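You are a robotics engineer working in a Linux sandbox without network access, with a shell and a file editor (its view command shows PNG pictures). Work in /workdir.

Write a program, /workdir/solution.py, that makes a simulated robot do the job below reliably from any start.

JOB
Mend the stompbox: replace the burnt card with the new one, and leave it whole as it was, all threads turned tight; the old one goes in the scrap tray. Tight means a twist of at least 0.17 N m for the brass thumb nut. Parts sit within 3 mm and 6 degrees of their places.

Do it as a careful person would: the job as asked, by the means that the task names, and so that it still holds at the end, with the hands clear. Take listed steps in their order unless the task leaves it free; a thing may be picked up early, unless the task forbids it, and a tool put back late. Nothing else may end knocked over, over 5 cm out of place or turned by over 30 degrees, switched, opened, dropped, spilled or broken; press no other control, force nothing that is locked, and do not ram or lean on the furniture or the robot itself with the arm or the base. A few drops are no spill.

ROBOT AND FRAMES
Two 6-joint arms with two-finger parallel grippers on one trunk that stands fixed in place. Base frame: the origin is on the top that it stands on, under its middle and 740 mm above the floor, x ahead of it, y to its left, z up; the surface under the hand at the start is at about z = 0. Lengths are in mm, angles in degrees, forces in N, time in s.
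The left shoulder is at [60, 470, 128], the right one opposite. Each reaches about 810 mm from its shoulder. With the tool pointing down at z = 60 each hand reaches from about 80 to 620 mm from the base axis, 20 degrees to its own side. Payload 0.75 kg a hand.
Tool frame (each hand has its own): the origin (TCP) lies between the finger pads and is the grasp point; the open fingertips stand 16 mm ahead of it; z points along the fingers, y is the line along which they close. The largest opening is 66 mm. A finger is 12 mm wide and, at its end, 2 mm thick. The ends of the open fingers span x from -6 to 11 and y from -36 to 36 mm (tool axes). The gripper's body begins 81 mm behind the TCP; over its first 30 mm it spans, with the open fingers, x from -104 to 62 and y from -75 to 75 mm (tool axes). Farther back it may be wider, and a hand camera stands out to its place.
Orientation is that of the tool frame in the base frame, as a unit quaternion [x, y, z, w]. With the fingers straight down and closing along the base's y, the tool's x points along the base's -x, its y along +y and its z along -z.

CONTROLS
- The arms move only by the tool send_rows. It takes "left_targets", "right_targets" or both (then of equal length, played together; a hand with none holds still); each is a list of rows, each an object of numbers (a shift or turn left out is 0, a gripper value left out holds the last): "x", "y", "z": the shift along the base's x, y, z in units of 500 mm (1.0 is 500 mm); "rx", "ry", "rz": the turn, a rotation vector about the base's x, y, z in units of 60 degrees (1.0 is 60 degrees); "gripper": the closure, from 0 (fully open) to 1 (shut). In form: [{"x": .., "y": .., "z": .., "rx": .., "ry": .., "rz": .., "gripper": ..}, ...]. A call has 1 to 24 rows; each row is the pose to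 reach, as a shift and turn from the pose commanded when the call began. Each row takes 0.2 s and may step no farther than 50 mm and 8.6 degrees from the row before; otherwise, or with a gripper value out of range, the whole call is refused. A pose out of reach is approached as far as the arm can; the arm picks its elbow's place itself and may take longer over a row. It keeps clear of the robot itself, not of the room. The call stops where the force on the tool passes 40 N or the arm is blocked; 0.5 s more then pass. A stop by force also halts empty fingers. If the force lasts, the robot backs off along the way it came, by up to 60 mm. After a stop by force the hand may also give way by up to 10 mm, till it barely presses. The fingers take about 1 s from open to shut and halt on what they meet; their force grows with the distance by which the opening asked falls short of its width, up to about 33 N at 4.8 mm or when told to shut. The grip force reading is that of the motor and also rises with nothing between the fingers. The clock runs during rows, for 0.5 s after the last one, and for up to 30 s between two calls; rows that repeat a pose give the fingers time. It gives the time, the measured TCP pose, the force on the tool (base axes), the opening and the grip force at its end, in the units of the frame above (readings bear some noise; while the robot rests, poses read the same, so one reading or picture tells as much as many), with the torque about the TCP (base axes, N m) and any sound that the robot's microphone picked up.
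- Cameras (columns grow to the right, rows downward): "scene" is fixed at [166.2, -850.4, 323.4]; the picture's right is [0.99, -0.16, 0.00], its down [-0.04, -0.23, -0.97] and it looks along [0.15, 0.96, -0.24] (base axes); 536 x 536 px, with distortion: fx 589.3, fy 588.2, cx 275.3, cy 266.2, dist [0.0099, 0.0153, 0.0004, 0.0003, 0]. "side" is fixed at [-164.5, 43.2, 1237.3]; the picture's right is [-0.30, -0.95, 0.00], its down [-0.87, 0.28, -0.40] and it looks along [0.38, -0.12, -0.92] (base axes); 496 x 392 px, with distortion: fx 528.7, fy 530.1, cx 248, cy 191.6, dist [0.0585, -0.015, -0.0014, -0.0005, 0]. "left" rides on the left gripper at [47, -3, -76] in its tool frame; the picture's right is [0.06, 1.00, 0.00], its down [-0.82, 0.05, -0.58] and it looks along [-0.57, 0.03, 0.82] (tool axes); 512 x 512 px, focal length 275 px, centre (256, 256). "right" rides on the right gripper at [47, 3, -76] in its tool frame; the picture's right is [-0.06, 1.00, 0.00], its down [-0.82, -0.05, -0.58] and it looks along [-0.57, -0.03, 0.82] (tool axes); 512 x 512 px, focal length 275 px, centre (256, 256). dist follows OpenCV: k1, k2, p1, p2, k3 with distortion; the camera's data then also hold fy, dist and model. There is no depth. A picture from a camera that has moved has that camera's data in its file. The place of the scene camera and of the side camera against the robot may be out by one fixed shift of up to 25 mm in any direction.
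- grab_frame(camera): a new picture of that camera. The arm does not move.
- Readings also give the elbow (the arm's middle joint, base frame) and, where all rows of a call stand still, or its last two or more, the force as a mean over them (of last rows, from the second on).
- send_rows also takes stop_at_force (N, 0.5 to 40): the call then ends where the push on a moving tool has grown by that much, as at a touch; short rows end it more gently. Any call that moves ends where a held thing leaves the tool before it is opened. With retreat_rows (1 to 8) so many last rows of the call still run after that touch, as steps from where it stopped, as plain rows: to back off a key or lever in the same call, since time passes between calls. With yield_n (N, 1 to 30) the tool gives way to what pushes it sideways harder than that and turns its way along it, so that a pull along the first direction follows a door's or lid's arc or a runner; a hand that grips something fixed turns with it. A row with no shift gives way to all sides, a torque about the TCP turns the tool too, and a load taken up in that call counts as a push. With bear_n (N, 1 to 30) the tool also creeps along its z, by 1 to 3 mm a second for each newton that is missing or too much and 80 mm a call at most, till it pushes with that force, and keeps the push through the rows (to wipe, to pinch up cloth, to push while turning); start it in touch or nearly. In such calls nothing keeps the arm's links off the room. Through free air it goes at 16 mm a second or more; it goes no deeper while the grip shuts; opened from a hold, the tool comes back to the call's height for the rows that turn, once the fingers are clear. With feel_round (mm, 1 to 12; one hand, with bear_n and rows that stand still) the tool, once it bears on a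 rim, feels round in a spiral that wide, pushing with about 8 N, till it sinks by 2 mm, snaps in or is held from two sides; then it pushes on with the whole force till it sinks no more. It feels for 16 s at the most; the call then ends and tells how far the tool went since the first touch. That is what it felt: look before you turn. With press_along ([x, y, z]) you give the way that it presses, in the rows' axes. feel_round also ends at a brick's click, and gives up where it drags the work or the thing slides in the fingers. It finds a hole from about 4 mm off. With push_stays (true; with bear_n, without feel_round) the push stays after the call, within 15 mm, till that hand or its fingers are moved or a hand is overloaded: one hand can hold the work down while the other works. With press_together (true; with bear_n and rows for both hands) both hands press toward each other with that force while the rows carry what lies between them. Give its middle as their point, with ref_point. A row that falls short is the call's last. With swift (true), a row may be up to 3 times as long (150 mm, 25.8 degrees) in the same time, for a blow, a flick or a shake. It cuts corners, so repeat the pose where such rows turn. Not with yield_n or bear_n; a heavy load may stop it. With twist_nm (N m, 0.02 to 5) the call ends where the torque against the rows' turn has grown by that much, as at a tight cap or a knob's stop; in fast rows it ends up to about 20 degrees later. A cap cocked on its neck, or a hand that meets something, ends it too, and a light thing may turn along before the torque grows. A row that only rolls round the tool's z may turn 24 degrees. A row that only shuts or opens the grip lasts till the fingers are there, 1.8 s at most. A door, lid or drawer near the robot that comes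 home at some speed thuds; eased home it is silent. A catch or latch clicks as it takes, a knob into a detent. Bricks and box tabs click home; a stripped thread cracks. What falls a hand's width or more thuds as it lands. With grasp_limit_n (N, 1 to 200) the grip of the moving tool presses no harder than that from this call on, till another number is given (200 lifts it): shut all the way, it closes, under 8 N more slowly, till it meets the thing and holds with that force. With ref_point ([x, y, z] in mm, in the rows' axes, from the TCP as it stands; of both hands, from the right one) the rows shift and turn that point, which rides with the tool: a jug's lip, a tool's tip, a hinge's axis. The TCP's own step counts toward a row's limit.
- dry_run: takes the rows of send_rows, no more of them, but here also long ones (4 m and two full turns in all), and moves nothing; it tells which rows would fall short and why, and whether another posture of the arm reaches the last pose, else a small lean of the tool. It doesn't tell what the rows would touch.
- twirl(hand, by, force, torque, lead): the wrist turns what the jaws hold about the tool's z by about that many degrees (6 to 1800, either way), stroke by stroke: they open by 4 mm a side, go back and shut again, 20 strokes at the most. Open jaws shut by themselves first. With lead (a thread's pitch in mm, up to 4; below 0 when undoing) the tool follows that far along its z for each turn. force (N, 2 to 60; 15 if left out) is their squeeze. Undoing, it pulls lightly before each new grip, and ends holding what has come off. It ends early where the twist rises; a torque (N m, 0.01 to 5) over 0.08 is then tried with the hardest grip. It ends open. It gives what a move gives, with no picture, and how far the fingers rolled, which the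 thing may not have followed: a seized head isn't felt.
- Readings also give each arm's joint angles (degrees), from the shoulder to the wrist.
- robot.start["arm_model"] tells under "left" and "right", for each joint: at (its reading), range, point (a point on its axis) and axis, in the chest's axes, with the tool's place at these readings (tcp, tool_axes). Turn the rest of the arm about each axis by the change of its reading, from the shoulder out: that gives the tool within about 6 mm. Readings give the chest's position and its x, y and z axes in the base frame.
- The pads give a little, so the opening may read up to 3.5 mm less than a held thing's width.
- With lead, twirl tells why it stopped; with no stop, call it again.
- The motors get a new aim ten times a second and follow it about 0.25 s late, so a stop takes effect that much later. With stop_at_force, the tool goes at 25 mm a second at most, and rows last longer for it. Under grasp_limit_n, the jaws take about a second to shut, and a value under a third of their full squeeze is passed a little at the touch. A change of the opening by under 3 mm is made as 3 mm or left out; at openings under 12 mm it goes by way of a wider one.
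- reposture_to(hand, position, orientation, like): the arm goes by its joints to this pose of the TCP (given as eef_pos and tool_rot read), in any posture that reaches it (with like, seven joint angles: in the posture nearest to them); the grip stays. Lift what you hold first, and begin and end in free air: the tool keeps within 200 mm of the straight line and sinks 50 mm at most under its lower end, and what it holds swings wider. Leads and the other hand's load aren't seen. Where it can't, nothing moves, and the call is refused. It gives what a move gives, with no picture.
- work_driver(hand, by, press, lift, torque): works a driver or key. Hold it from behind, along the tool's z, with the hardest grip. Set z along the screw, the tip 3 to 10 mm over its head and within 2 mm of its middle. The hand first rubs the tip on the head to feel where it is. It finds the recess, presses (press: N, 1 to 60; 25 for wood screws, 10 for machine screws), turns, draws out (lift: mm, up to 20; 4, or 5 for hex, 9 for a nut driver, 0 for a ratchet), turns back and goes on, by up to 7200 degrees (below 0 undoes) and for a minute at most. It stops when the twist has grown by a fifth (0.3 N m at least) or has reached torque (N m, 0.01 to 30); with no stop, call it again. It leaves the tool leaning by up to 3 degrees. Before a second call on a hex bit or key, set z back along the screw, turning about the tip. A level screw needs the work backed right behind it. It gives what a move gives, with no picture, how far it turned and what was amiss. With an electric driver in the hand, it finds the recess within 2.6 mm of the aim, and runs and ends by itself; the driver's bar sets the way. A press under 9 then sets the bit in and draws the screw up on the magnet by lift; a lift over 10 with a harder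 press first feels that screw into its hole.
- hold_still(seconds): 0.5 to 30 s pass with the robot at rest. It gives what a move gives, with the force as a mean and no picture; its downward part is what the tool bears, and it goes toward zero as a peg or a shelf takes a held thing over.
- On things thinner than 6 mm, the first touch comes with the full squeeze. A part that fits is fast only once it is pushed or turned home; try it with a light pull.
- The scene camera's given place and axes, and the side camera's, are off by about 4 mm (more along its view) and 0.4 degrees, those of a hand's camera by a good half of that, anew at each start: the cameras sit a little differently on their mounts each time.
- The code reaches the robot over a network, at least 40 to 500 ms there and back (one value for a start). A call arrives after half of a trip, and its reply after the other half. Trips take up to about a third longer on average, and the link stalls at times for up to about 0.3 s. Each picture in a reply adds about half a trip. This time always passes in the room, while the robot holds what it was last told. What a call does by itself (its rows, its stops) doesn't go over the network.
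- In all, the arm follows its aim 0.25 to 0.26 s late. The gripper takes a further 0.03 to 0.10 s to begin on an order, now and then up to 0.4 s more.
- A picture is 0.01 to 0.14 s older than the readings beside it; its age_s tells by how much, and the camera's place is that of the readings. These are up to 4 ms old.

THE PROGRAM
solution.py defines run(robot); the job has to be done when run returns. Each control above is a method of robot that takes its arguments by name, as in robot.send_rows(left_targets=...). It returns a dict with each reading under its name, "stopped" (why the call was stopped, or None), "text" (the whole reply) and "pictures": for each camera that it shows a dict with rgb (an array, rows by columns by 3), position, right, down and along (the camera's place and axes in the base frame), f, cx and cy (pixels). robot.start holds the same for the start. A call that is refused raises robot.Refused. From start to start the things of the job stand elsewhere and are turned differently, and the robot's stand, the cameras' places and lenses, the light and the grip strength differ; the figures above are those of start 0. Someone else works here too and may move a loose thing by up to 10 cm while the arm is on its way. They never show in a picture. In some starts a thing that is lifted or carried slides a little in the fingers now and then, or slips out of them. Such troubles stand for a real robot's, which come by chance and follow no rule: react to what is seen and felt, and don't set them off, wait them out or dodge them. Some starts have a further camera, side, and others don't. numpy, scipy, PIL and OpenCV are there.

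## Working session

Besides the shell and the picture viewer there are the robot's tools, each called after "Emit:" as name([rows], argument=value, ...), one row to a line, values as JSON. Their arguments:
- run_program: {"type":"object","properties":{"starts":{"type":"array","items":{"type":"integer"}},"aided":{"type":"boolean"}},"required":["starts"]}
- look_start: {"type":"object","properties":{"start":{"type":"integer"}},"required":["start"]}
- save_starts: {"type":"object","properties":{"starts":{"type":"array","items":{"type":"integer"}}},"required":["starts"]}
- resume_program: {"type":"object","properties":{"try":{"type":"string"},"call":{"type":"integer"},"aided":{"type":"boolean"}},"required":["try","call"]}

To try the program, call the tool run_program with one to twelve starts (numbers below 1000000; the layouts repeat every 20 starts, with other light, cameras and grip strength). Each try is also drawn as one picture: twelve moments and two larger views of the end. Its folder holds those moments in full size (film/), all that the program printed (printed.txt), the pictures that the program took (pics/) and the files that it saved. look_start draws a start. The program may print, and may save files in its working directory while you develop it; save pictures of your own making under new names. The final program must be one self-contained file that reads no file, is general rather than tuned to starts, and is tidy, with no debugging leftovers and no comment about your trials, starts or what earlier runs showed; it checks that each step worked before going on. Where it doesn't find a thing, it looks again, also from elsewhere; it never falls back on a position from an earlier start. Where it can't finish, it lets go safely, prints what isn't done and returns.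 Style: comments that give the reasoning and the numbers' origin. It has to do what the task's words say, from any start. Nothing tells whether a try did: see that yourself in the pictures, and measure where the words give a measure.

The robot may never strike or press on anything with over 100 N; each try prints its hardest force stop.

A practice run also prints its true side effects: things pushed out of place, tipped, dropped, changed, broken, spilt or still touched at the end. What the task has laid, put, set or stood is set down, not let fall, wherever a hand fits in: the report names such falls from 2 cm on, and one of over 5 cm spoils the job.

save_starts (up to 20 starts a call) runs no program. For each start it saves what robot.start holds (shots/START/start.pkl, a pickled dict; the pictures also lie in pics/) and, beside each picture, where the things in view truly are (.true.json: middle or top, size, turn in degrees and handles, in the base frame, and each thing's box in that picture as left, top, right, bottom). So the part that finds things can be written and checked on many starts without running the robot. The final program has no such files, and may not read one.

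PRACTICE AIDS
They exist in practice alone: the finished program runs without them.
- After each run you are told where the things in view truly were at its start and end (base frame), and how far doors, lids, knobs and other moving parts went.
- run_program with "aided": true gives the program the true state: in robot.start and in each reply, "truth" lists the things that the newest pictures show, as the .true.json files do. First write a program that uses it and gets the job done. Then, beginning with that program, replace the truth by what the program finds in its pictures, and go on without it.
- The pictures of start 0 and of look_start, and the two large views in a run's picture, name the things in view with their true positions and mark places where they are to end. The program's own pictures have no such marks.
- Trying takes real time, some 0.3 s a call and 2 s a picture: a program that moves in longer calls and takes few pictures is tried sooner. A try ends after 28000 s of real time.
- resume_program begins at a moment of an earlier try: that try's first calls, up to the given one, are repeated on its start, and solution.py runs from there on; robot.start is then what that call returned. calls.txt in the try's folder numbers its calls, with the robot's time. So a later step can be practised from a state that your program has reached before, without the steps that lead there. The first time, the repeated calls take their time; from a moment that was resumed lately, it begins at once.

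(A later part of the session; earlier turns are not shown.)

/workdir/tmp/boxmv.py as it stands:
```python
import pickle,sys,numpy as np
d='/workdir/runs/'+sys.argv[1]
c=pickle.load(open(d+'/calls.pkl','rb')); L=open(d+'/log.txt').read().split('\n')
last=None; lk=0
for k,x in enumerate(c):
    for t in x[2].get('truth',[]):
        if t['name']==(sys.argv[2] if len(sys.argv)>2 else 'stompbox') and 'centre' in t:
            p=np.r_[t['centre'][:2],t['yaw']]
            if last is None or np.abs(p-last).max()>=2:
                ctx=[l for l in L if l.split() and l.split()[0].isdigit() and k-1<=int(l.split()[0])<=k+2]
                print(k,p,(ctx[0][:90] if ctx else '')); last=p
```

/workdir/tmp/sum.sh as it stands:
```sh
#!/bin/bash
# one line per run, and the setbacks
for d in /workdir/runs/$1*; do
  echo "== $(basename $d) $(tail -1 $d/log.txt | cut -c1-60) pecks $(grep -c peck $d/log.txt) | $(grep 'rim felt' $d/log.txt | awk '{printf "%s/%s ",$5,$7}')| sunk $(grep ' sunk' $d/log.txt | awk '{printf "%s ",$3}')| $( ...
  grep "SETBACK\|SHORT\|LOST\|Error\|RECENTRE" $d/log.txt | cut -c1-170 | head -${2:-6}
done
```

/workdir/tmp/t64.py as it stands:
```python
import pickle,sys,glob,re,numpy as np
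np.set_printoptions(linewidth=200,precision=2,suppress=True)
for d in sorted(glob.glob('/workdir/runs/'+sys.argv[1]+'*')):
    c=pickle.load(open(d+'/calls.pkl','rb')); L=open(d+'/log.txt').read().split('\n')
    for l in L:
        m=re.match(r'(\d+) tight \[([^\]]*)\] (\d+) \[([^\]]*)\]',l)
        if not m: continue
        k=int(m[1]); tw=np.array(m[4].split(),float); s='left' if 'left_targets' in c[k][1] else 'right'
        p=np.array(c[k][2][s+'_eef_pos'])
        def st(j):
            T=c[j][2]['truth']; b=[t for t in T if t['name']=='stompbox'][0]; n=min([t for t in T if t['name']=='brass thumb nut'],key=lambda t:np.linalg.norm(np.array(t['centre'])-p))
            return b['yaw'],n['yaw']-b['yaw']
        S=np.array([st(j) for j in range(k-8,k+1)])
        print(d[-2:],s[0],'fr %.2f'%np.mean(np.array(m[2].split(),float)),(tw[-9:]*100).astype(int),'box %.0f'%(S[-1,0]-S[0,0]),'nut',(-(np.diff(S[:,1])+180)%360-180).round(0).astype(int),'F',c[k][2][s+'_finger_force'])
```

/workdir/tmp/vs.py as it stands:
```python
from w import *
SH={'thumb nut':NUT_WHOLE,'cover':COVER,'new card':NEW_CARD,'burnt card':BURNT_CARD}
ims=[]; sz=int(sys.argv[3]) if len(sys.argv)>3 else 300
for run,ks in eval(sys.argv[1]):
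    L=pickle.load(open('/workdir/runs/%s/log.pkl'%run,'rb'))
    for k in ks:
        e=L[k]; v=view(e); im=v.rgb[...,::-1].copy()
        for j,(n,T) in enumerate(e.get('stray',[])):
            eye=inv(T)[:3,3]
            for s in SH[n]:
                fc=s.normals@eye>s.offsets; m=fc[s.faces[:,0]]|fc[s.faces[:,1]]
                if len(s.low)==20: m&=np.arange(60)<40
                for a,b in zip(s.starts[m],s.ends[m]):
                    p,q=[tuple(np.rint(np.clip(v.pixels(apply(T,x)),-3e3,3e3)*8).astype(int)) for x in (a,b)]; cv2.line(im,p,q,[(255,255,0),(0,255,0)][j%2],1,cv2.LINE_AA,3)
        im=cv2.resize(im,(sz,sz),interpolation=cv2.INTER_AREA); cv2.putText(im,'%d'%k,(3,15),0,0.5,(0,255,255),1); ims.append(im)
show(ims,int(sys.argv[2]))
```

```bash
cd /workdir; tmp/sum.sh 044 8; python tmp/t64.py 044 | cut -c1-150 | head -30; python tmp/boxmv.py 044_start86 | cut -c1-160 | head -20
```

```text
== 044_start84 535 ===== end cpu 24 t=948 pecks 4 | -0.0/7 -0.0/12 13.4/10 9.3/10 | sunk 7.0 12.0 4.1 4.0 | The stompbox is mended.
== 044_start85 616 ===== end cpu 49 t=1059 pecks 5 | 6.8/7 0.2/12 11.6/10 11.4/10 | sunk 6.3 11.8 4.0 4.4 | The stompbox is mended.
52 SHORT stopped in row 6 (left hand): the held thing left the tool; the commanded pose is now the measured one {}
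54 SETBACK the thumb nut slipped out of the fingers
174 SHORT stopped in row 5 (right hand): the held thing left the tool; the commanded pose is now the measured one {}
176 SETBACK the cover slipped out of the fingers
== 044_start86 613 ===== end cpu 24 t=1119 pecks 4 | 0.3/7 13.4/12 11.2/10 10.4/10 | sunk 6.7 13.2 3.9 4.1 | The stompbox is mended.
100 RECENTRE [3.5 0.4]
423 RECENTRE [3.4 1.8]
== 044_start87 589 ===== end cpu 22 t=1115 pecks 5 | 6.8/7 13.5/12 12.3/10 10.4/10 | sunk 6.6 13.2 4.3 4.2 | The stompbox is mended.
287   #40 LOST TRACK cover 0.00 0
396 RECENTRE [3.6 1.5]
412 RECENTRE [4.3 0.8]
== 044_start88 614 ===== end cpu 22 t=1196 pecks 6 | 7.0/7 0.6/12 10.3/10 11.3/10 | sunk 6.5 11.4 4.1 4.1 | The stompbox is mended.
390 RECENTRE [2.8 2.3]
403 RECENTRE [3.  2.9]
418 RECENTRE [2.4 4. ]
429 RECENTRE [2.3 3.7]
== 044_start89 582 ===== end cpu 21 t=966 pecks 11 | 7.2/7 0.6/12 10.0/10 9.7/10 | sunk 6.4 11.4 4.4 3.8 | The stompbox is mended.
502 RECENTRE [-5.   0.3]
== 044_start90 520 ===== end cpu 22 t=1038 pecks 2 | 0.4/7 0.4/12 10.2/10 9.2/10 | sunk 6.6 11.6 4.2 4.2 | The stompbox is mended.
== 044_start91 602 ===== end cpu 23 t=1028 pecks 7 | 6.9/7 0.2/12 10.0/10 10.4/10 | sunk 5.0 11.8 4.0 4.2 | The stompbox is mended.
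== 044_start92 631 ===== end cpu 22 t=1102 pecks 4 | 7.1/7 -0.1/12 10.1/10 10.9/10 | sunk 6.5 12.1 4.1 4.3 | The stompbox is mended.
435 RECENTRE [-0.3  3.6]
== 044_start93 900 ===== end cpu 67 t=1503 pecks 9 | 6.4/7 13.1/12 0.5/12 9.2/10 13.9/10 10.8/10 | sunk 5.8 3.9 11.5 4.5 3.4 4.4 | The stompbox is mended.
350 SETBACK the cover didn't go all the way down
438 SHORT stopped in row 5 (left hand): the held thing left the tool; the commanded pose is now the measured one {}
440 SETBACK the thumb nut slipped out of the fingers
503   #71 LOST TRACK thumb nut 0.00 0
503 SETBACK the thumb nut was lost from sight
524 SETBACK the thumb nut isn't between the fingers
719 SETBACK the thumb nut isn't on its stud
== 044_start94 572 ===== end cpu 22 t=946 pecks 4 | 7.0/7 0.4/12 11.9/10 11.5/10 | sunk 6.6 11.6 3.9 4.1 | The stompbox is mended.
== 044_start95 657 ===== end cpu 36 t=1145 pecks 7 | 6.5/7 13.4/12 18.0/10 9.9/10 10.9/10 | sunk 6.3 13.1 4.0 4.4 | The stompbox is mended.
291 SHORT stopped in row 4 (left hand): the held thing left the tool; the commanded pose is now the measured one {}
293 SETBACK the cover slipped out of the fingers
389 SETBACK the thumb nut didn't meet its seat at the height that the pictures gave
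84 l fr 0.07 [ 8 10 16 17 21 24 22 26 32] box 0 nut [3 3 3 3 2 2 3 1] F 33.3
84 r fr 0.08 [ 5 11  4 14 11 21 19 35 38] box 0 nut [3 3 2 4 2 3 3 2] F 33.0
85 l fr 0.09 [ 5 11  9 14 14 24 23 31 30] box 0 nut [2 4 2 3 2 2 2 2] F 33.6
85 l fr 0.07 [ 7  8 12 11 10 17 22 28 34] box 0 nut [3 3 3 3 3 2 3 2] F 33.0
86 l fr 0.10 [ 7  5 10 18 19 22 25 28 31] box -1 nut [3 3 3 1 3 3 2 1] F 32.8
86 r fr 0.13 [ 5 10  3  5 17 18 26 32 30] box 0 nut [3 3 3 3 2 3 2 2] F 32.6
87 l fr 0.06 [ 9  9 14 12 18 16 24 28 35] box 0 nut [3 3 3 3 3 2 3 3] F 33.0
87 r fr 0.12 [ 9 10  8 13 16 19 28 28 33] box -1 nut [4 2 3 3 3 3 2 2] F 32.6
88 l fr 0.09 [ 5 10 12 12 16 18 24 27 33] box -1 nut [3 3 3 3 3 1 2 2] F 32.6
88 l fr 0.10 [ 5  8 10 11 16 20 23 26 35] box -1 nut [3 3 3 3 3 2 2 1] F 33.2
89 l fr 0.07 [ 9 14 14 16 18 23 24 30 33] box 0 nut [3 2 4 2 3 3 2 1] F 33.3
89 l fr 0.08 [ 4 10  7 16 22 21 28 32 37] box 0 nut [3 3 3 3 2 2 2 3] F 32.9
90 l fr 0.13 [ 6  9  5 16 12 23 25 20 36] box 0 nut [3 3 2 4 2 2 2 2] F 33.0
90 r fr 0.11 [ 3  7  2 12 20 20 21 35 30] box -1 nut [2 4 2 3 3 2 2 1] F 32.4
91 l fr 0.10 [ 7  9 12 14 17 10 28 27 30] box -1 nut [3 3 3 3 3 3 0 1] F 33.1
91 r fr 0.10 [22 21 20 16  6 15 25 34 38] box -1 nut [1 0 1 0 0 0 2 2] F 33.3
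92 l fr 0.09 [12 14  9 17 22 21 25 28 33] box 0 nut [1 2 2 1 2 1 2 2] F 32.6
92 r fr 0.12 [ 5  9  6 12 11 17 19 28 37] box -1 nut [3 3 3 3 3 2 2 3] F 32.7
93 l fr 0.12 [10 10 12 12 24 22 25 33 33] box 0 nut [2 3 3 3 3 1 2 2] F 32.9
93 r fr 0.11 [ 9  7  8 10 13 20 31 25 36] box 0 nut [2 3 3 2 3 2 2 3] F 33.2
94 l fr 0.08 [ 4  6 12 11 16 19 28 31 33] box 0 nut [3 3 3 3 3 2 2 2] F 32.7
94 l fr 0.07 [ 5 11 11 16 18 20 33 28 30] box -1 nut [3 3 3 3 3 3 2 1] F 33.4
95 l fr 0.09 [10  6 17 -2 19 11 25 25 32] box -1 nut [4 2 4 2 3 3 1 2] F 33.0
95 r fr 0.08 [12 10 15 19 25 21 28 25 36] box 0 nut [3 3 2 3 2 2 2 1] F 33.4
0 [356. -21. -66.] 1 settled  [323.2 142.9 218.3] f [1.9, -0.7, 0.0] tq 0.08 w 65.9 0.1 q6 50.9 lag -0.10  
94 [356. -23. -66.] 94    stroke  [409.7 -52.   73.4] f [-1.0, -1.6, 0.2] tq 0.15 w 23.4 32.7 q6 -149.7 lag -0
228 [352. -28. -65.] 227    pry 8  [388.6  -1.   41.4] f [-13.2, -18.4, -6.1] tq 0.12 w 16.8 32.9 q6 116.4 lag 
229 [347. -35. -64.] 228    pry 12  [385.9  -4.8  41.8] f [-10.4, -13.9, -5.7] tq 0.25 w 16.8 33.2 q6 116.0 lag
230 [343. -40. -65.] 229    pry 16  [381.9 -10.6  39.9] f [3.0, 4.0, -0.5] tq 0.11 w 16.8 32.8 q6 115.9 lag -0.
407 [342. -38. -64.] 406    stroke  [346.7  22.   72.4] f [1.8, -3.1, 0.4] tq -0.15 w 23.4 32.8 q6 -149.2 lag -
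446 [342. -35. -63.] 446    stroke  [345.2  25.6  71.2] f [-5.9, 9.5, -2.1] tq -0.13 w 23.4 33.0 q6 -150.1 lag 
484 [344. -36. -64.] 486 tight [0.11 0.1  0.09 0.12 0.07 0.1  0.11 0.1  0.14] 29 [0.04 0.07 0.05 0.1  0.18 0.19
```

```bash
cd /workdir && awk '$1>=300 && $1<=360' runs/044_start93/log.txt | cut -c1-190 | grep -v "lower \[" ; echo ....; awk '$1>=498 && $1<=528' runs/044_start93/log.txt | cut -c1-200; echo ...;  awk '$1>=655 && $1<=745' runs/044_start93/log.txt | cut -c1-230
```

```text
302    peck [-0.2  0.2] [-0.28  0.04  2.18 -0.25 -0.19  0.02]
303 HEARD snap
305 sunk 5.8
307 ===== plug in the new card t=530
307 grip left 0 cost -0
310   #38 l saw stompbox 0.93 427 at [346.75  20.59   0.05] -57.8 moved [-0.01 -0.26 -0.12 -0.56] lean [3.7  0.64] spare 34
312   #39 l saw stompbox 0.91 451 at [346.69  20.27   0.32] -57.6 moved [0.09 0.11 0.19 0.23] lean [3.55 0.58] spare 41
312    align [-0.88 -0.38  0.4   0.07 -0.08  0.01]
314   #40 l saw cover 0.94 405 at [230.14 -31.95   0.38] -64.1 moved [-0.7   0.23  0.89 -0.8 ] lean [3.62 0.59] spare 37
316   #41 l saw cover 0.99 568 at [230.62 -32.8   -0.23] -63.4 moved [ 0.36  0.41 -0.59  0.66] lean [3.54 0.38] spare 52
316    align [ 2.1  -0.95  0.26 -0.36 -0.24  0.67]
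321   #42 l saw cover 1.00 681 at [230.58 -32.57  -0.51] -63.2 moved [ 0.07  0.2  -0.29  0.23] lean [3.42 0.55] spare 58
321    align [ 0.64  0.2  -0.17 -0.16 -0.27  0.35]
323 hold cover 51.5
325   #43 held cover 0.99 792 moved [ 0.36 -0.22 -0.49 -0.28 -0.04 -0.27] at [ 5.37  0.1  38.22] sd [0.06 0.04 0.09 0.29 0.09 0.06]
325 carry [(0, 68), (np.int64(0), 68), (np.int64(0), 92), (np.int64(3), 92), (np.int64(3), 104), (np.int64(10), 104), (np.int64(10), 116)] 17
335   #44 held cover 0.98 738 moved [ 0.22  0.04 -0.14 -0.12  0.24 -0.09] at [ 5.59  0.14 38.08] sd [0.09 0.06 0.15 0.33 0.15 0.08]
335   #44 l saw stompbox 0.87 151 at [347.75  19.91   0.26] -57.6 moved [ 0.9   0.58 -0.02 -0.05] lean [3.62 0.59] spare 40
335    align [ 1.53 -0.49  0.37 -0.29  0.12  0.06]
341    rim felt at 13.1 of 12 [ 1.95 -0.16 13.07  0.01 -0.44 -0.44]
344    peck [0. 0.] [ 0.62  0.21 16.08 -0.05 -0.34 -0.08]
347    peck [-0.6 -0.2] [-0.93  0.49 11.5   0.1  -0.13  0.08]
350 sunk 3.9
350 SETBACK the cover didn't go all the way down
351 park tilt 0.4092243291393236 50 left 2.8648216316423165e-08
351 free place cover [220. -30.] -58 worth 726 in box [ -26.23 -134.52]
351 carry [(0, 119), (np.int64(6), 119), (np.int64(6), 107), (np.int64(14), 107), (np.int64(14), 95), (np.int64(16), 95), (np.int64(16), 83), (np.int64(17), 83), (np.int64(17), 59)] 18
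....
499   #69 l saw stompbox 0.99 362 at [350.59  21.88   0.28] -57.9 moved [0.02 0.41 0.1  0.23] lean [3.61 0.57] spare 99
499    align [-0.57 -1.7   0.89 -0.52 -0.18  0.19]
499    stud 1.0 16 [-0.17 -1.55]
501   #70 l saw thumb nut 0.88 43 at [414.16 206.84   0.48] -57.9 moved [  6.99 -17.84  -5.25   0.  ] lean [3.65 0.65] spare 123
503   #71 LOST TRACK thumb nut 0.00 0
503   #71 NOT FOUND thumb nut 30 None
503 SETBACK the thumb nut was lost from sight
507   #72 coarse thumb nut 0.43 [485.07 233.08  27.67] tilt 52
514   #75 close thumb nut 0.36 [491.86 232.24  27.57] tilt 44 ([np.float64(0.8947368421052632), np.float64(0.9473684210526315), np.float64(0.9)], [np.False_, np.False_, np.False_])
514   stray at [492.88 231.24  18.73] tilt 0 room 120 reach 494
514   truth  [460.9  234.5  118.54] f [1.6, -0.7, -0.8] tq 0.13 w 65.9 0.0 q6 27.9 lag 0.19  brass thu 498,230,9/124/0 brass thu 426,-102,9/-172/0
515   #76 NOT FOUND thumb nut 30 None
515 any grip cost 60 25 tilt 20 against 20 squeeze 0
518   #77 follow 0.21 [-9.7   2.34  0.  ]
518    exact False
524 hold thumb nut 0.0
524 SETBACK the thumb nut isn't between the fingers
528   #78 coarse thumb nut 0.38 [489.62 232.31  28.3 ] tilt 49
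...
667 tight [0.14 0.15 0.1  0.1  0.14 0.15 0.12 0.11 0.11] 38 [0.07 0.1  0.1  0.12 0.12 0.24 0.22 0.25 0.33 0.33]
667 tight  [348.2  89.5  70.1] f [-4.6, 5.3, -0.2] tq -0.45 w 23.4 32.9 q6 9.5 lag -0.98  stompbox 348,24,29/-62/0 brass thu 351,89,55/92/0 brass thu 426,-102,9/-172/0
668 ===== tighten the first nut t=1120
668 grip right 0.0 cost 75
672   #90 r saw stompbox 0.99 444 at [349.18  14.85   1.59] -64.4 moved [ 5.65 -5.12  1.34 -6.4 ] lean [-4.39 -1.83] spare 9
674   #91 r saw stompbox 1.00 350 at [349.21  16.95   2.47] -64.6 moved [-0.32  0.69  0.42 -0.22] lean [-3.88 -2.22] spare 9
674    align [ 0.34  1.27  3.87  0.35 -0.45 -0.12]
674    stud 1.0 20 [-0.17  0.97]
676   #92 r saw thumb nut 0.93 53 at [ 425.41 -109.65    2.6 ] -64.6 moved [-0.6  -3.09 -1.1   0.  ] lean [-3.84 -2.18] spare 45
678   #93 r saw thumb nut 0.84 79 at [ 425.55 -108.92    2.65] -64.6 moved [-0.6   0.44  0.05  0.  ] lean [-3.84 -2.18] spare 68
678    align [ 2.55  0.13  1.84  0.12 -0.54  0.01]
683   #94 r saw thumb nut 0.81 87 at [ 425.75 -108.4     2.79] -64.6 moved [-0.38  0.4   0.14 -0.  ] lean [-3.84 -2.18] spare 72
683    align [ 0.3  -1.01 -0.24 -0.19  0.08 -0.05]
685 hold thumb nut 23.4
687   #95 held thumb nut 0.97 37 moved [-0.01  0.59 -0.   -0.    0.01 -0.  ] at [-0.38 -0.13 20.11] sd [0.21 0.18 0.07 0.7  0.7  0.01]
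687 carry [(0, 49), (np.int64(1), 49), (np.int64(1), 61), (np.int64(2), 61), (np.int64(2), 85), (np.int64(5), 85), (np.int64(5), 97)] 11
696   #96 held thumb nut 0.95 36 moved [-0.02 -0.09 -0.    0.01  0.01 -0.  ] at [-0.4  -0.22 20.11] sd [0.19 0.17 0.07 0.7  0.7  0.01]
696   #96 r saw stompbox 0.99 352 at [349.04  16.84   2.59] -64.5 moved [ 0.06 -0.12  0.08  0.04] lean [-3.84 -2.18] spare 9
696    align [ 0.08 -1.11  0.95 -0.23  0.07  0.1 ]
699    lower [-0.4 -0.4  2.1] behind 6.3
700    lower [ 0.1 -0.4  1. ] behind 6.3
701    lower [-0.4 -0.3  6.6] behind 6.3
701    rim felt at 13.9 of 10 [-3.35 -2.48 13.89  0.24 -0.14 -0.15]
707    peck [0. 0.] [-1.63  0.38  6.52  0.45  0.27 -0.02]
708    lower [-0.1 -0.1  3. ] behind 6.3
709    lower [0.5 1.1 5.2] behind 6.3
710    lower [0.4 1.1 7.6] behind 6.3
710 sunk 3.4 off axis [-2.55 -0.37  4.   -0.02  0.   -0.  ]
717    wind 9.8
719 SETBACK the thumb nut isn't on its stud
725   #97 coarse thumb nut 0.44 [408.77 -34.05  63.2 ] tilt 27
727   #98 r saw stompbox 0.86 185 at [350.16  15.78   1.88] -64.4 moved [ 1.48  0.52 -0.72  0.09] lean [-3.83 -2.21] spare 19
732   #100 close thumb nut 0.42 [410.34 -34.02  61.13] tilt 31 False
732   stray at [406.11 -34.76  54.08] tilt 31 room -22 reach 556
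732   truth  [384.66 -35.2  152.65] f [6.8, 7.8, 2.2] tq 0.09 w 65.9 0.1 q6 52.7 lag -0.06  brass thu 351,89,55/92/0 brass thu 409,-24,59/36/29
732 any grip cost 21 25 tilt 22 against 30 squeeze 0
735   #101 follow 0.49 [0.08 5.21 0.  ]
735    exact False
```

```bash
cd /workdir && awk '$1>=352 && $1<=400' runs/044_start95/log.txt | cut -c1-200; awk '$1>=215 && $1<=235' runs/044_start86/log.txt | cut -c1-200
```

```text
353 ===== put the cover back t=629
353 grip left 0.0 cost -0
356   #53 l saw stompbox 0.96 410 at [311.23  37.31  -0.41] -123.9 moved [ 0.6  -4.22  0.08  0.17] lean [-1.92 -2.1 ] spare 46
359   #54 l saw stompbox 0.99 376 at [310.72  36.76   0.04] -124.1 moved [ 0.13 -0.63  0.35 -0.22] lean [-2.08 -2.38] spare 61
359    align [-1.01 -1.18  0.05 -0.25 -0.1  -0.3 ]
359    stud 1.0 20 [ 0.36 -0.69]
361   #55 l saw thumb nut 0.87 52 at [221.79 107.95  -0.02] -124.1 moved [-2.18 -1.41 -1.98 -0.  ] lean [-2.   -2.32] spare 150
363   #56 l saw thumb nut 0.90 81 at [220.77 108.06   0.4 ] -124.1 moved [ 0.48 -0.91  0.42 -0.  ] lean [-2.   -2.32] spare 180
363    align [-0.82  0.04 -1.03  0.16 -0.03  0.14]
365   #57 l saw thumb nut 0.86 86 at [220.71 107.86   0.39] -124.1 moved [ 0.2   0.05 -0.01  0.  ] lean [-2.   -2.32] spare 188
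365    align [-0.88  0.03 -0.54  0.27  0.05  0.15]
368 hold thumb nut 23.8
370   #58 held thumb nut 0.61 22 moved [ 7.2  -0.64  0.01  0.01  0.01 -0.  ] at [ 7.26 -0.16 19.92] sd [0.39 0.29 0.25 0.7  0.7  0.01]
370 carry [(0, 35), (np.int64(1), 35), (np.int64(1), 47), (np.int64(2), 47), (np.int64(2), 71), (np.int64(4), 71), (np.int64(4), 83), (np.int64(13), 83), (np.int64(13), 95)] 18
382   #59 held thumb nut 0.57 21 moved [ 0.09  0.19 -0.    0.   -0.    0.  ] at [ 7.35  0.04 19.92] sd [0.36 0.25 0.07 0.7  0.7  0.01]
382   #59 l saw stompbox 0.99 417 at [310.98  36.99   0.1 ] -124.1 moved [-0.16  0.13  0.15 -0.02] lean [-2.   -2.32] spare 55
382    align [ 0.31 -0.43 -1.33 -0.13 -0.01  0.11]
387    lower [ 1.6 -0.9  1.1] behind 5.7
388    lower [ 1.5 -0.7  3.7] behind 5.7
389    lower [ 1.7 -1.   6. ] behind 5.7
389    rim felt at 18.0 of 10 [-3.78  5.39 18.01  1.43 -0.53 -0.07]
389 SETBACK the thumb nut didn't meet its seat at the height that the pictures gave
390 park tilt 0.19007064740399962 50 left 2.865402058727663e-08
390 free place thumb nut [220. 120.] -124 worth 717 in box [ -17.64 -121.87]
390 carry [(0, 98), (np.int64(6), 98), (np.int64(6), 86), (np.int64(13), 86), (np.int64(13), 74), (np.int64(16), 74), (np.int64(16), 50), (np.int64(17), 50), (np.int64(17), 38)] 18
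215   #29 r saw stompbox 0.72 270 at [353.79 -15.8   -0.45] -61.2 moved [-0.03 -0.14  0.11 -0.  ] lean [2.83 2.04] spare 30
215    align [ 1.68 -0.32 -0.47 -0.12  0.05  0.02]
220   #30 r saw stompbox 0.77 285 at [353.96 -16.07  -0.52] -61.2 moved [ 0.3   0.01 -0.07 -0.02] lean [2.81 2.04] spare 29
220    align [ 0.94 -1.8  -1.62 -0.41  0.1   0.05]
222   #31 r saw stompbox 0.72 266 at [353.71 -15.78  -0.35] -61.2 moved [-0.38 -0.05  0.15  0.02] lean [2.82 2.08] spare 29
222    align [ 1.34 -0.22  0.73  0.03  0.03  0.03]
225 hold burnt card 16.8
226    pry 4  [387.1  -2.3  41.6] f [-12.7, -18.3, -5.4] tq 0.09 w 16.8 33.0 q6 116.9 lag -0.21  
227    pry 8  [388.6  -1.   41.4] f [-13.2, -18.4, -6.1] tq 0.12 w 16.8 32.9 q6 116.4 lag -0.29  
228    pry 12  [385.9  -4.8  41.8] f [-10.4, -13.9, -5.7] tq 0.25 w 16.8 33.2 q6 116.0 lag -0.32  
229    pry 16  [381.9 -10.6  39.9] f [3.0, 4.0, -0.5] tq 0.11 w 16.8 32.8 q6 115.9 lag -0.38  
230 HEARD pop
230    pry 20  [374.6 -18.5  40. ] f [-8.9, -11.8, -0.4] tq 0.08 w 16.8 32.2 q6 115.5 lag -0.19 {'heard': 'pop'} 
231 carry [(0, 113), (np.int64(9), 113), (np.int64(9), 89), (np.int64(14), 89), (np.int64(14), 77), (np.int64(25), 77), (np.int64(25), 53)] 25
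```

```bash
cd /workdir && cat src/b_stray.py; awk '$1>=526 && $1<=580' runs/044_start93/log.txt | cut -c1-230 | grep -v "lower \["; awk '$1>=440 && $1<=497' runs/044_start93/log.txt | cut -c1-200 | grep -v "lower \["
```

```text
# ---------------------------------------------------------------- finding a part that has fallen

def hand_points(opening):
    """Points along the fingers' edges and on the gripper's body, in the tool's frame."""
    edges = [np.linspace(solid.low, solid.high, 12).reshape(-1, 3) for solid in fingers(opening)]
    return np.vstack(edges + [np.mgrid[-104:62:7j, -75:75:6j, -111:-81:2j].reshape(3, -1).T])


class Relief:
    """The heights of the bench and of what is on it, 3 mm apart; each thing counts as margin mm wider than it is.

    Behind x = back the leaflet may rise, at 54 degrees.
    """

    def __init__(self, things, floor, back, margin):
        self.things, self.floor, self.back = things, floor, back
        x, y = np.mgrid[-60:660:3, -540:540:3]
        spots = np.c_[x.ravel(), y.ravel(), np.full(x.size, 200.0)]
        depth = np.full(len(spots), 200.0 - floor)
        for thing in things:
            down = np.tile(-thing.pose[2, :3], (len(spots), 1))
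            cast(thing.shape, apply(inv(thing.pose), spots), down, depth, np.zeros(len(spots), int))
        width = 2 * (margin // 3) + 1
        heights = cv2.dilate(200 - depth.reshape(x.shape), cv2.getStructuringElement(cv2.MORPH_ELLIPSE, (width, width)))
        self.heights = np.maximum(heights, 1.37 * (x - back))

    def clearance(self, points):
        """How far the lowest of each set of points is above it."""
        cells = np.clip(np.rint((points[..., :2] + (60, 540)) / 3), 0, np.array(self.heights.shape) - 1).astype(int)
        return (points[..., 2] - self.heights[cells[..., 0], cells[..., 1]]).min(axis=-1)

    def room(self, points):
        """The clearance, or the distance from the trunk if that is less; the robot keeps 75 mm from its axis."""
        return np.minimum(self.clearance(points), norm(points[..., :2], axis=-1).min(axis=-1) - 75)


class Stray:
    """What a part looks like from all sides: 150 spots and their colours for each of 300 directions."""

    def __init__(self, shape):
        self.rng, self.shape = np.random.default_rng(0), shape
        z, spiral = np.linspace(-1, 1, 300), np.radians(137.5) * np.arange(300)
        self.directions = np.c_[np.sqrt(1 - z * z) * np.cos(spiral), np.sqrt(1 - z * z) * np.sin(spiral), z]
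        corners = np.vstack([solid.starts for solid in shape])
        self.middle = (corners.min(axis=0) + corners.max(axis=0)) / 2
        self.size = norm(corners - self.middle, axis=1).max()
        spots, colours, areas = [], [], []
        # This sequence fills a square evenly, however early it is cut off.
        square = (np.arange(3000)[:, None] * [0.7548777, 0.5698403] % 1 * 2 - 1) * self.size
        for direction in self.directions:
            eyes = self.middle + 200 * direction + square @ np.linalg.svd(direction[None])[2][1:]
            depth, colour = np.full(len(eyes), 1e6), np.zeros(len(eyes), int)
            cast(shape, eyes, np.tile(-direction, (len(eyes), 1)), depth, colour)
            hits = np.resize(np.flatnonzero(depth < 1e6), 150)
            spots.append(eyes[hits] - depth[hits, None] * direction - self.middle)
            colours.append(colour[hits])
            areas.append(np.mean(depth < 1e6))
        self.spots, self.colours, self.areas = np.array(spots, np.float32), np.array(colours), np.array(areas)
        self.hull = corners[np.argmax(corners @ self.directions[::5].T, axis=0)] - self.middle

    def votes(self, view, relief):
        """For each colour and pixel, how much better it explains the pixel than the known things; and their depth."""
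        x, y = np.meshgrid(np.arange(4, view.size[0], 8), np.arange(4, view.size[1], 8))
        depth, expected = view.cast(np.c_[x.ravel(), y.ravel()], view.scene(relief.things))
        depth, expected = depth.reshape(x.shape), expected.reshape(x.shape)
        # A greyish patch with no sharp edge within 12 px is bare table, however deep the shadow on it.
        sharp = norm(np.gradient(view.logs[..., 2]), axis=0) > 0.02
        greyish = norm((view.logs - PALETTE[0])[..., :2], axis=2) < 0.25
        known = np.maximum(greyish * (1 - cv2.dilate(np.float32(sharp), np.ones((25, 25)))), 0.45)
        for colour in set(expected.ravel()) - {0, UNKNOWN}:
            near = cv2.resize(cv2.dilate(np.float32(expected == colour), np.ones((5, 5))), tuple(map(int, view.size)))
            known = np.maximum(known, near * view.likeness(NAMES[colour]))
        votes, free = np.zeros((len(NAMES), *known.shape), np.float32), view.clear()
        for colour in set(self.colours.ravel()) - {UNKNOWN}:
            votes[colour] = (view.likeness(NAMES[colour]) - known) * free
        return votes, depth

    def climb(self, views, relief, turns, middle, near, free):
        """Let the best of these poses climb to where the part best explains the pictures; free ones also turn and rise.

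        Gives the best pose and the mean vote for it (0.55 at most). The cameras' places disagree by a few mm,
        so the part's middle may differ a little from picture to picture. Votes against count little at first,
        or poses that are out of sight would beat those that are nearly right.
        """
        evidence = [self.votes(view, relief) for view in views]

        def judge(strict):
            R, mean = turns.as_matrix().astype(np.float32).transpose(0, 2, 1), middles.mean(axis=0)
            # Most parts land upright, and few on their ends. The readings' heights are good to 10 mm.
            doubt = 0.01 * (1 - R[:, 2, 2]) + 0.2 * np.maximum(np.abs(R[:, 0, 2]) - 0.6, 0)
            doubt += 0.005 * np.maximum(np.abs(relief.clearance(self.hull @ R + mean[:, None])) - 10, 0)
            doubt += 0.05 * np.maximum(mean[:, 0] - relief.back - 15, 0) + 0.001 * np.var(middles, axis=0).sum(axis=1)
            # Parts fall 35 mm at most, and seldom bounce farther than 40.
            doubt += 0.0015 * np.maximum(norm((mean - near)[:, :2], axis=1) - 40, 0)
            worth, means = 0, []
            for view, (votes, depth), at in zip(views, evidence, middles):
                k = np.argmax(np.einsum('nij,nj->ni', R, view.pose[:3, 3] - at) @ self.directions.T, axis=1)
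                seen = self.spots[k] @ (R @ np.float32(view.pose[:3, :3]))
                seen += np.float32(apply(inv(view.pose), at))[:, None]
                x, y = np.moveaxis(np.clip(np.rint(view.pixels(seen)), 0, view.size - 1).astype(int), -1, 0)
                vote = votes[self.colours[k], y, x] * (depth[y // 8, x // 8] > seen[..., 2] - 15)
                vote = np.maximum(vote, strict * vote)
                means.append(vote.mean(axis=1))
                # Each spot counts by the pixels that it covers.
                cover = self.areas[k, None] / np.maximum(np.sum(seen ** 2, axis=2), 1e4)
                worth += np.sum(cover * (vote - doubt[:, None]), axis=1)
            return worth, np.median(means, axis=0)

        middles, best = np.array([middle] * len(views)), np.arange(len(middle))
        worth, vote = judge(0.1)
        for kept, step, strict in np.geomspace((300, 5, 0.1), (12, 0.25, 10), 30):
            best = np.repeat(best[np.argsort(-worth[best])[:int(kept)]], 24)
            size = 2 + len(views), len(best)
            change = self.rng.normal(0, step, (*size, 3)) * (self.rng.random((*size, 1)) < 0.35)
            change[:, ::24] = 0
            turns = Rotation.from_rotvec(1.5 * free * change[0] / self.size) * turns[best]
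            middles = middles[:, best] + (change[1] + 0.7 * change[2:]) * (1, 1, free)
            worth, vote = judge(min(strict, 1))
            # Each pose leaves only its best variant, so that unlike poses stay in the race.
            best = worth.reshape(-1, 24).argmax(axis=1) + np.arange(0, len(worth), 24)
        k = worth.argmax()
        self.dbg = middles[:, k] - middles[:, k].mean(axis=0)  #D
        return pose(middles[:, k].mean(axis=0), turn=turns[k].as_rotvec(degrees=True)) @ pose(-self.middle), vote[k]

    def locate(self, views, relief, near, radius, count=40000):
        """Climb from random poses that rest on the relief within radius of near."""
        tilts = self.rng.normal(0, 1, (count, 3)) * [1, 1, 0] * self.rng.choice([0.05, 0.3, 2.0], (count, 1))
        yaws = self.rng.uniform(-np.pi, np.pi, (count, 1)) * [0, 0, 1]
        turns = Rotation.from_rotvec(tilts) * Rotation.from_rotvec(yaws)
        middle = near + self.rng.uniform(-radius, radius, (count, 3))
        middle[:, 2] -= relief.clearance(self.hull @ turns.as_matrix().transpose(0, 2, 1) + middle[:, None])
        return self.climb(views, relief, turns, middle, near, free=True)

    def follow(self, view, relief, T):
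        """Shift a known pose to suit a new picture. One picture says little about height and turn, so these stay."""
        middle = apply(T, self.middle) + self.rng.normal(0, (4, 4, 0), (30, 3))
        return self.climb([view], relief, Rotation.from_matrix([T[:3, :3]] * 30), middle, middle[0], free=False)
528   #78 coarse thumb nut 0.38 [489.62 232.31  28.3 ] tilt 49
535   #81 close thumb nut 0.35 [492.13 230.17  26.3 ] tilt 49 ([np.float64(0.9736842105263158), np.float64(1.0), np.float64(0.925)], [np.False_, np.False_, np.False_])
535   stray at [492.9  231.51  17.35] tilt 0 room 121 reach 494
535   truth  [464.67 233.94 118.33] f [0.1, 0.7, -0.1] tq 0.01 w 65.5 0.0 q6 27.8 lag 0.27  brass thu 498,230,9/124/0 brass thu 426,-102,9/-172/0
536   #82 l saw thumb nut 0.95 60 at [495.11 232.36   3.98] -0.0 moved [  2.21   0.85 -13.37  -0.  ] lean [3.65 0.65] spare 103
536 grip left 0.0 cost 1
538   #83 l saw stompbox 0.93 371 at [350.03  21.65  -0.13] -58.2 moved [ 0.05 -0.65 -0.31 -0.27] lean [3.65 0.65] spare 87
540   #84 l saw stompbox 0.99 350 at [350.08  22.35   0.11] -57.9 moved [-0.68  0.35  0.2   0.26] lean [3.67 0.6 ] spare 100
540    align [ 0.6  -0.38  1.4  -0.26 -0.38  0.22]
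540    stud 1.0 18 [-0.09 -1.39]
542   #85 l saw thumb nut 0.85 46 at [496.93 229.34  -0.1 ] -57.9 moved [ 3.53 -0.06 -4.09  0.  ] lean [3.68 0.66] spare 71
544   #86 l saw thumb nut 0.85 77 at [497.86 230.    -0.64] -57.9 moved [-0.07  1.14 -0.54 -0.  ] lean [3.68 0.66] spare 92
544    align [ 1.3  -0.91  0.21 -0.27 -0.23 -0.15]
546   #87 l saw thumb nut 0.85 83 at [497.73 230.38  -0.26] -57.9 moved [-0.4   0.11  0.38 -0.  ] lean [3.68 0.66] spare 97
546    align [ 0.11  0.01  0.22 -0.15 -0.04  0.12]
548 hold thumb nut 23.8
550   #88 held thumb nut 0.97 37 moved [-0.2  -0.7  -0.    0.02 -0.01 -0.  ] at [ 0.32 -0.   20.66] sd [0.2  0.19 0.07 0.7  0.7  0.01]
550 carry [(0, 143), (np.int64(3), 143), (np.int64(3), 131), (np.int64(4), 131), (np.int64(4), 119), (np.int64(5), 119), (np.int64(5), 107), (np.int64(7), 107), (np.int64(7), 95), (np.int64(8), 95), (np.int64(8), 83), (np.int64(9)
575   #89 held thumb nut 0.66 25 moved [-0.04 -0.05 -0.   -0.01 -0.01  0.  ] at [ 0.27 -0.05 20.66] sd [0.25 0.25 0.07 0.7  0.7  0.01]
575   #89 l saw stompbox 0.97 340 at [350.71  22.43   0.21] -58.0 moved [ 0.38  0.57  0.17 -0.03] lean [3.68 0.66] spare 100
575    align [ 1.81 -0.35  0.26  0.07 -0.3   0.01]
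440 SETBACK the thumb nut slipped out of the fingers
444   #60 coarse thumb nut 0.46 [439.11  55.32  20.9 ] tilt 51
449   #62 NOT FOUND thumb nut 30 None
451   #63 close thumb nut 0.46 [437.52  51.93  19.41] tilt 85 False
451   stray at [429.78  54.7   18.71] tilt 85 room 14 reach 556
451   truth  [414.46  57.28 111.02] f [2.8, -2.4, 0.0] tq 0.01 w 65.9 0.0 q6 47.6 lag 0.34  brass thu 439,51,13/-111/90 brass thu 426,-102,9/-172/0
451 any grip cost 144 25 tilt 14 against 80 squeeze 0
455   #64 follow 0.45 [ 3.65 -1.38  0.  ]
455    exact False
467 hold thumb nut 23.4
469   #65 held thumb nut 0.81 38 moved [ 0.13 -1.3   0.74  0.01  0.01  0.03] at [-6.29 -0.01 16.63] sd [0.26 0.33 0.07 0.69 0.67 0.01]
469 park tilt 79.79488433883678 45 left 34.794884361604524
469 free place thumb nut [420. 220.] 37 worth 714 in box [-130.85  163.9 ]
469 carry [(0, 70), (np.int64(2), 70), (np.int64(2), 58), (np.int64(23), 58), (np.int64(23), 70), (np.int64(31), 70), (np.int64(31), 58), (np.int64(40), 58), (np.int64(40), 46)] 46
482   #66 held thumb nut 0.89 42 moved [-0.01  0.12 -0.04  0.01 -0.05  0.05] at [-6.29  0.12 16.59] sd [0.2  0.34 0.07 0.68 0.67 0.01]
494   #67 l saw thumb nut 0.90 80 at [425.57 222.23   5.72] 37.5 moved [ 2.47  3.48 -5.19  0.  ] lean [3.67 0.63] spare 301
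494 grip left 0.0 cost 1
497   #68 l saw stompbox 0.94 376 at [350.25  21.89   0.09] -58.2 moved [ 0.03 -0.36 -0.19 -0.23] lean [3.67 0.63] spare 87
```

```bash
cd /workdir/tmp && python vs.py "[('044_start84',[0,1]),('044_start87',[0,1]),('044_start89',[0,1]),('044_start92',[0,1]),('044_start93',[0,1]),('043_start81',[0,1])]" 4 330; sed -n '/^PALETTE\|^COLOURS\|^NAMES/,+22p' ../src/a_vis.py | head -50; grep -c "lost from sight\|has been moved\|can't be made out" ../runs/04[134]*/log.txt | grep -v ":0"
```

```text
COLOURS = {
    'table': (125, 121, 107), 'orange': (175, 88, 43), 'black': (36, 33, 30), 'brass': (135, 100, 36),
    'green': (47, 85, 47), 'white': (205, 202, 180), 'wood': (182, 150, 100), 'pale': (150, 143, 130),
    'yellow': (195, 153, 55), 'blue': (42, 66, 105), 'cream': (200, 185, 145), 'plate': (108, 104, 98),
    'tarnish': (102, 88, 48), 'burnt': (60, 48, 33), 'singed': (128, 117, 91),
    'glint': (245, 220, 125), 'bore': (26, 18, 8), 'unknown': (0, 0, 0),
}
NAMES = list(COLOURS)
UNKNOWN = NAMES.index('unknown')


def shade_free(rgb):
    """Log colour as two hue axes and a brightness axis; the last counts little, as shadows change it."""
    axes = np.array([[0.71, -0.71, 0.0], [0.41, 0.41, -0.82], [0.2, 0.2, 0.2]], np.float32)
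    return np.log(np.asarray(rgb, np.float32) + 12.0) @ axes.T


PALETTE = shade_free([COLOURS[name] for name in NAMES])


class Solid:
    """A convex body between two level outlines (counter-clockwise), with its faces and edges.

../runs/041_start65/log.txt:1
../runs/043_start74/log.txt:1
../runs/043_start76/log.txt:1
../runs/043_start80/log.txt:1
../runs/044_start93/log.txt:1
```

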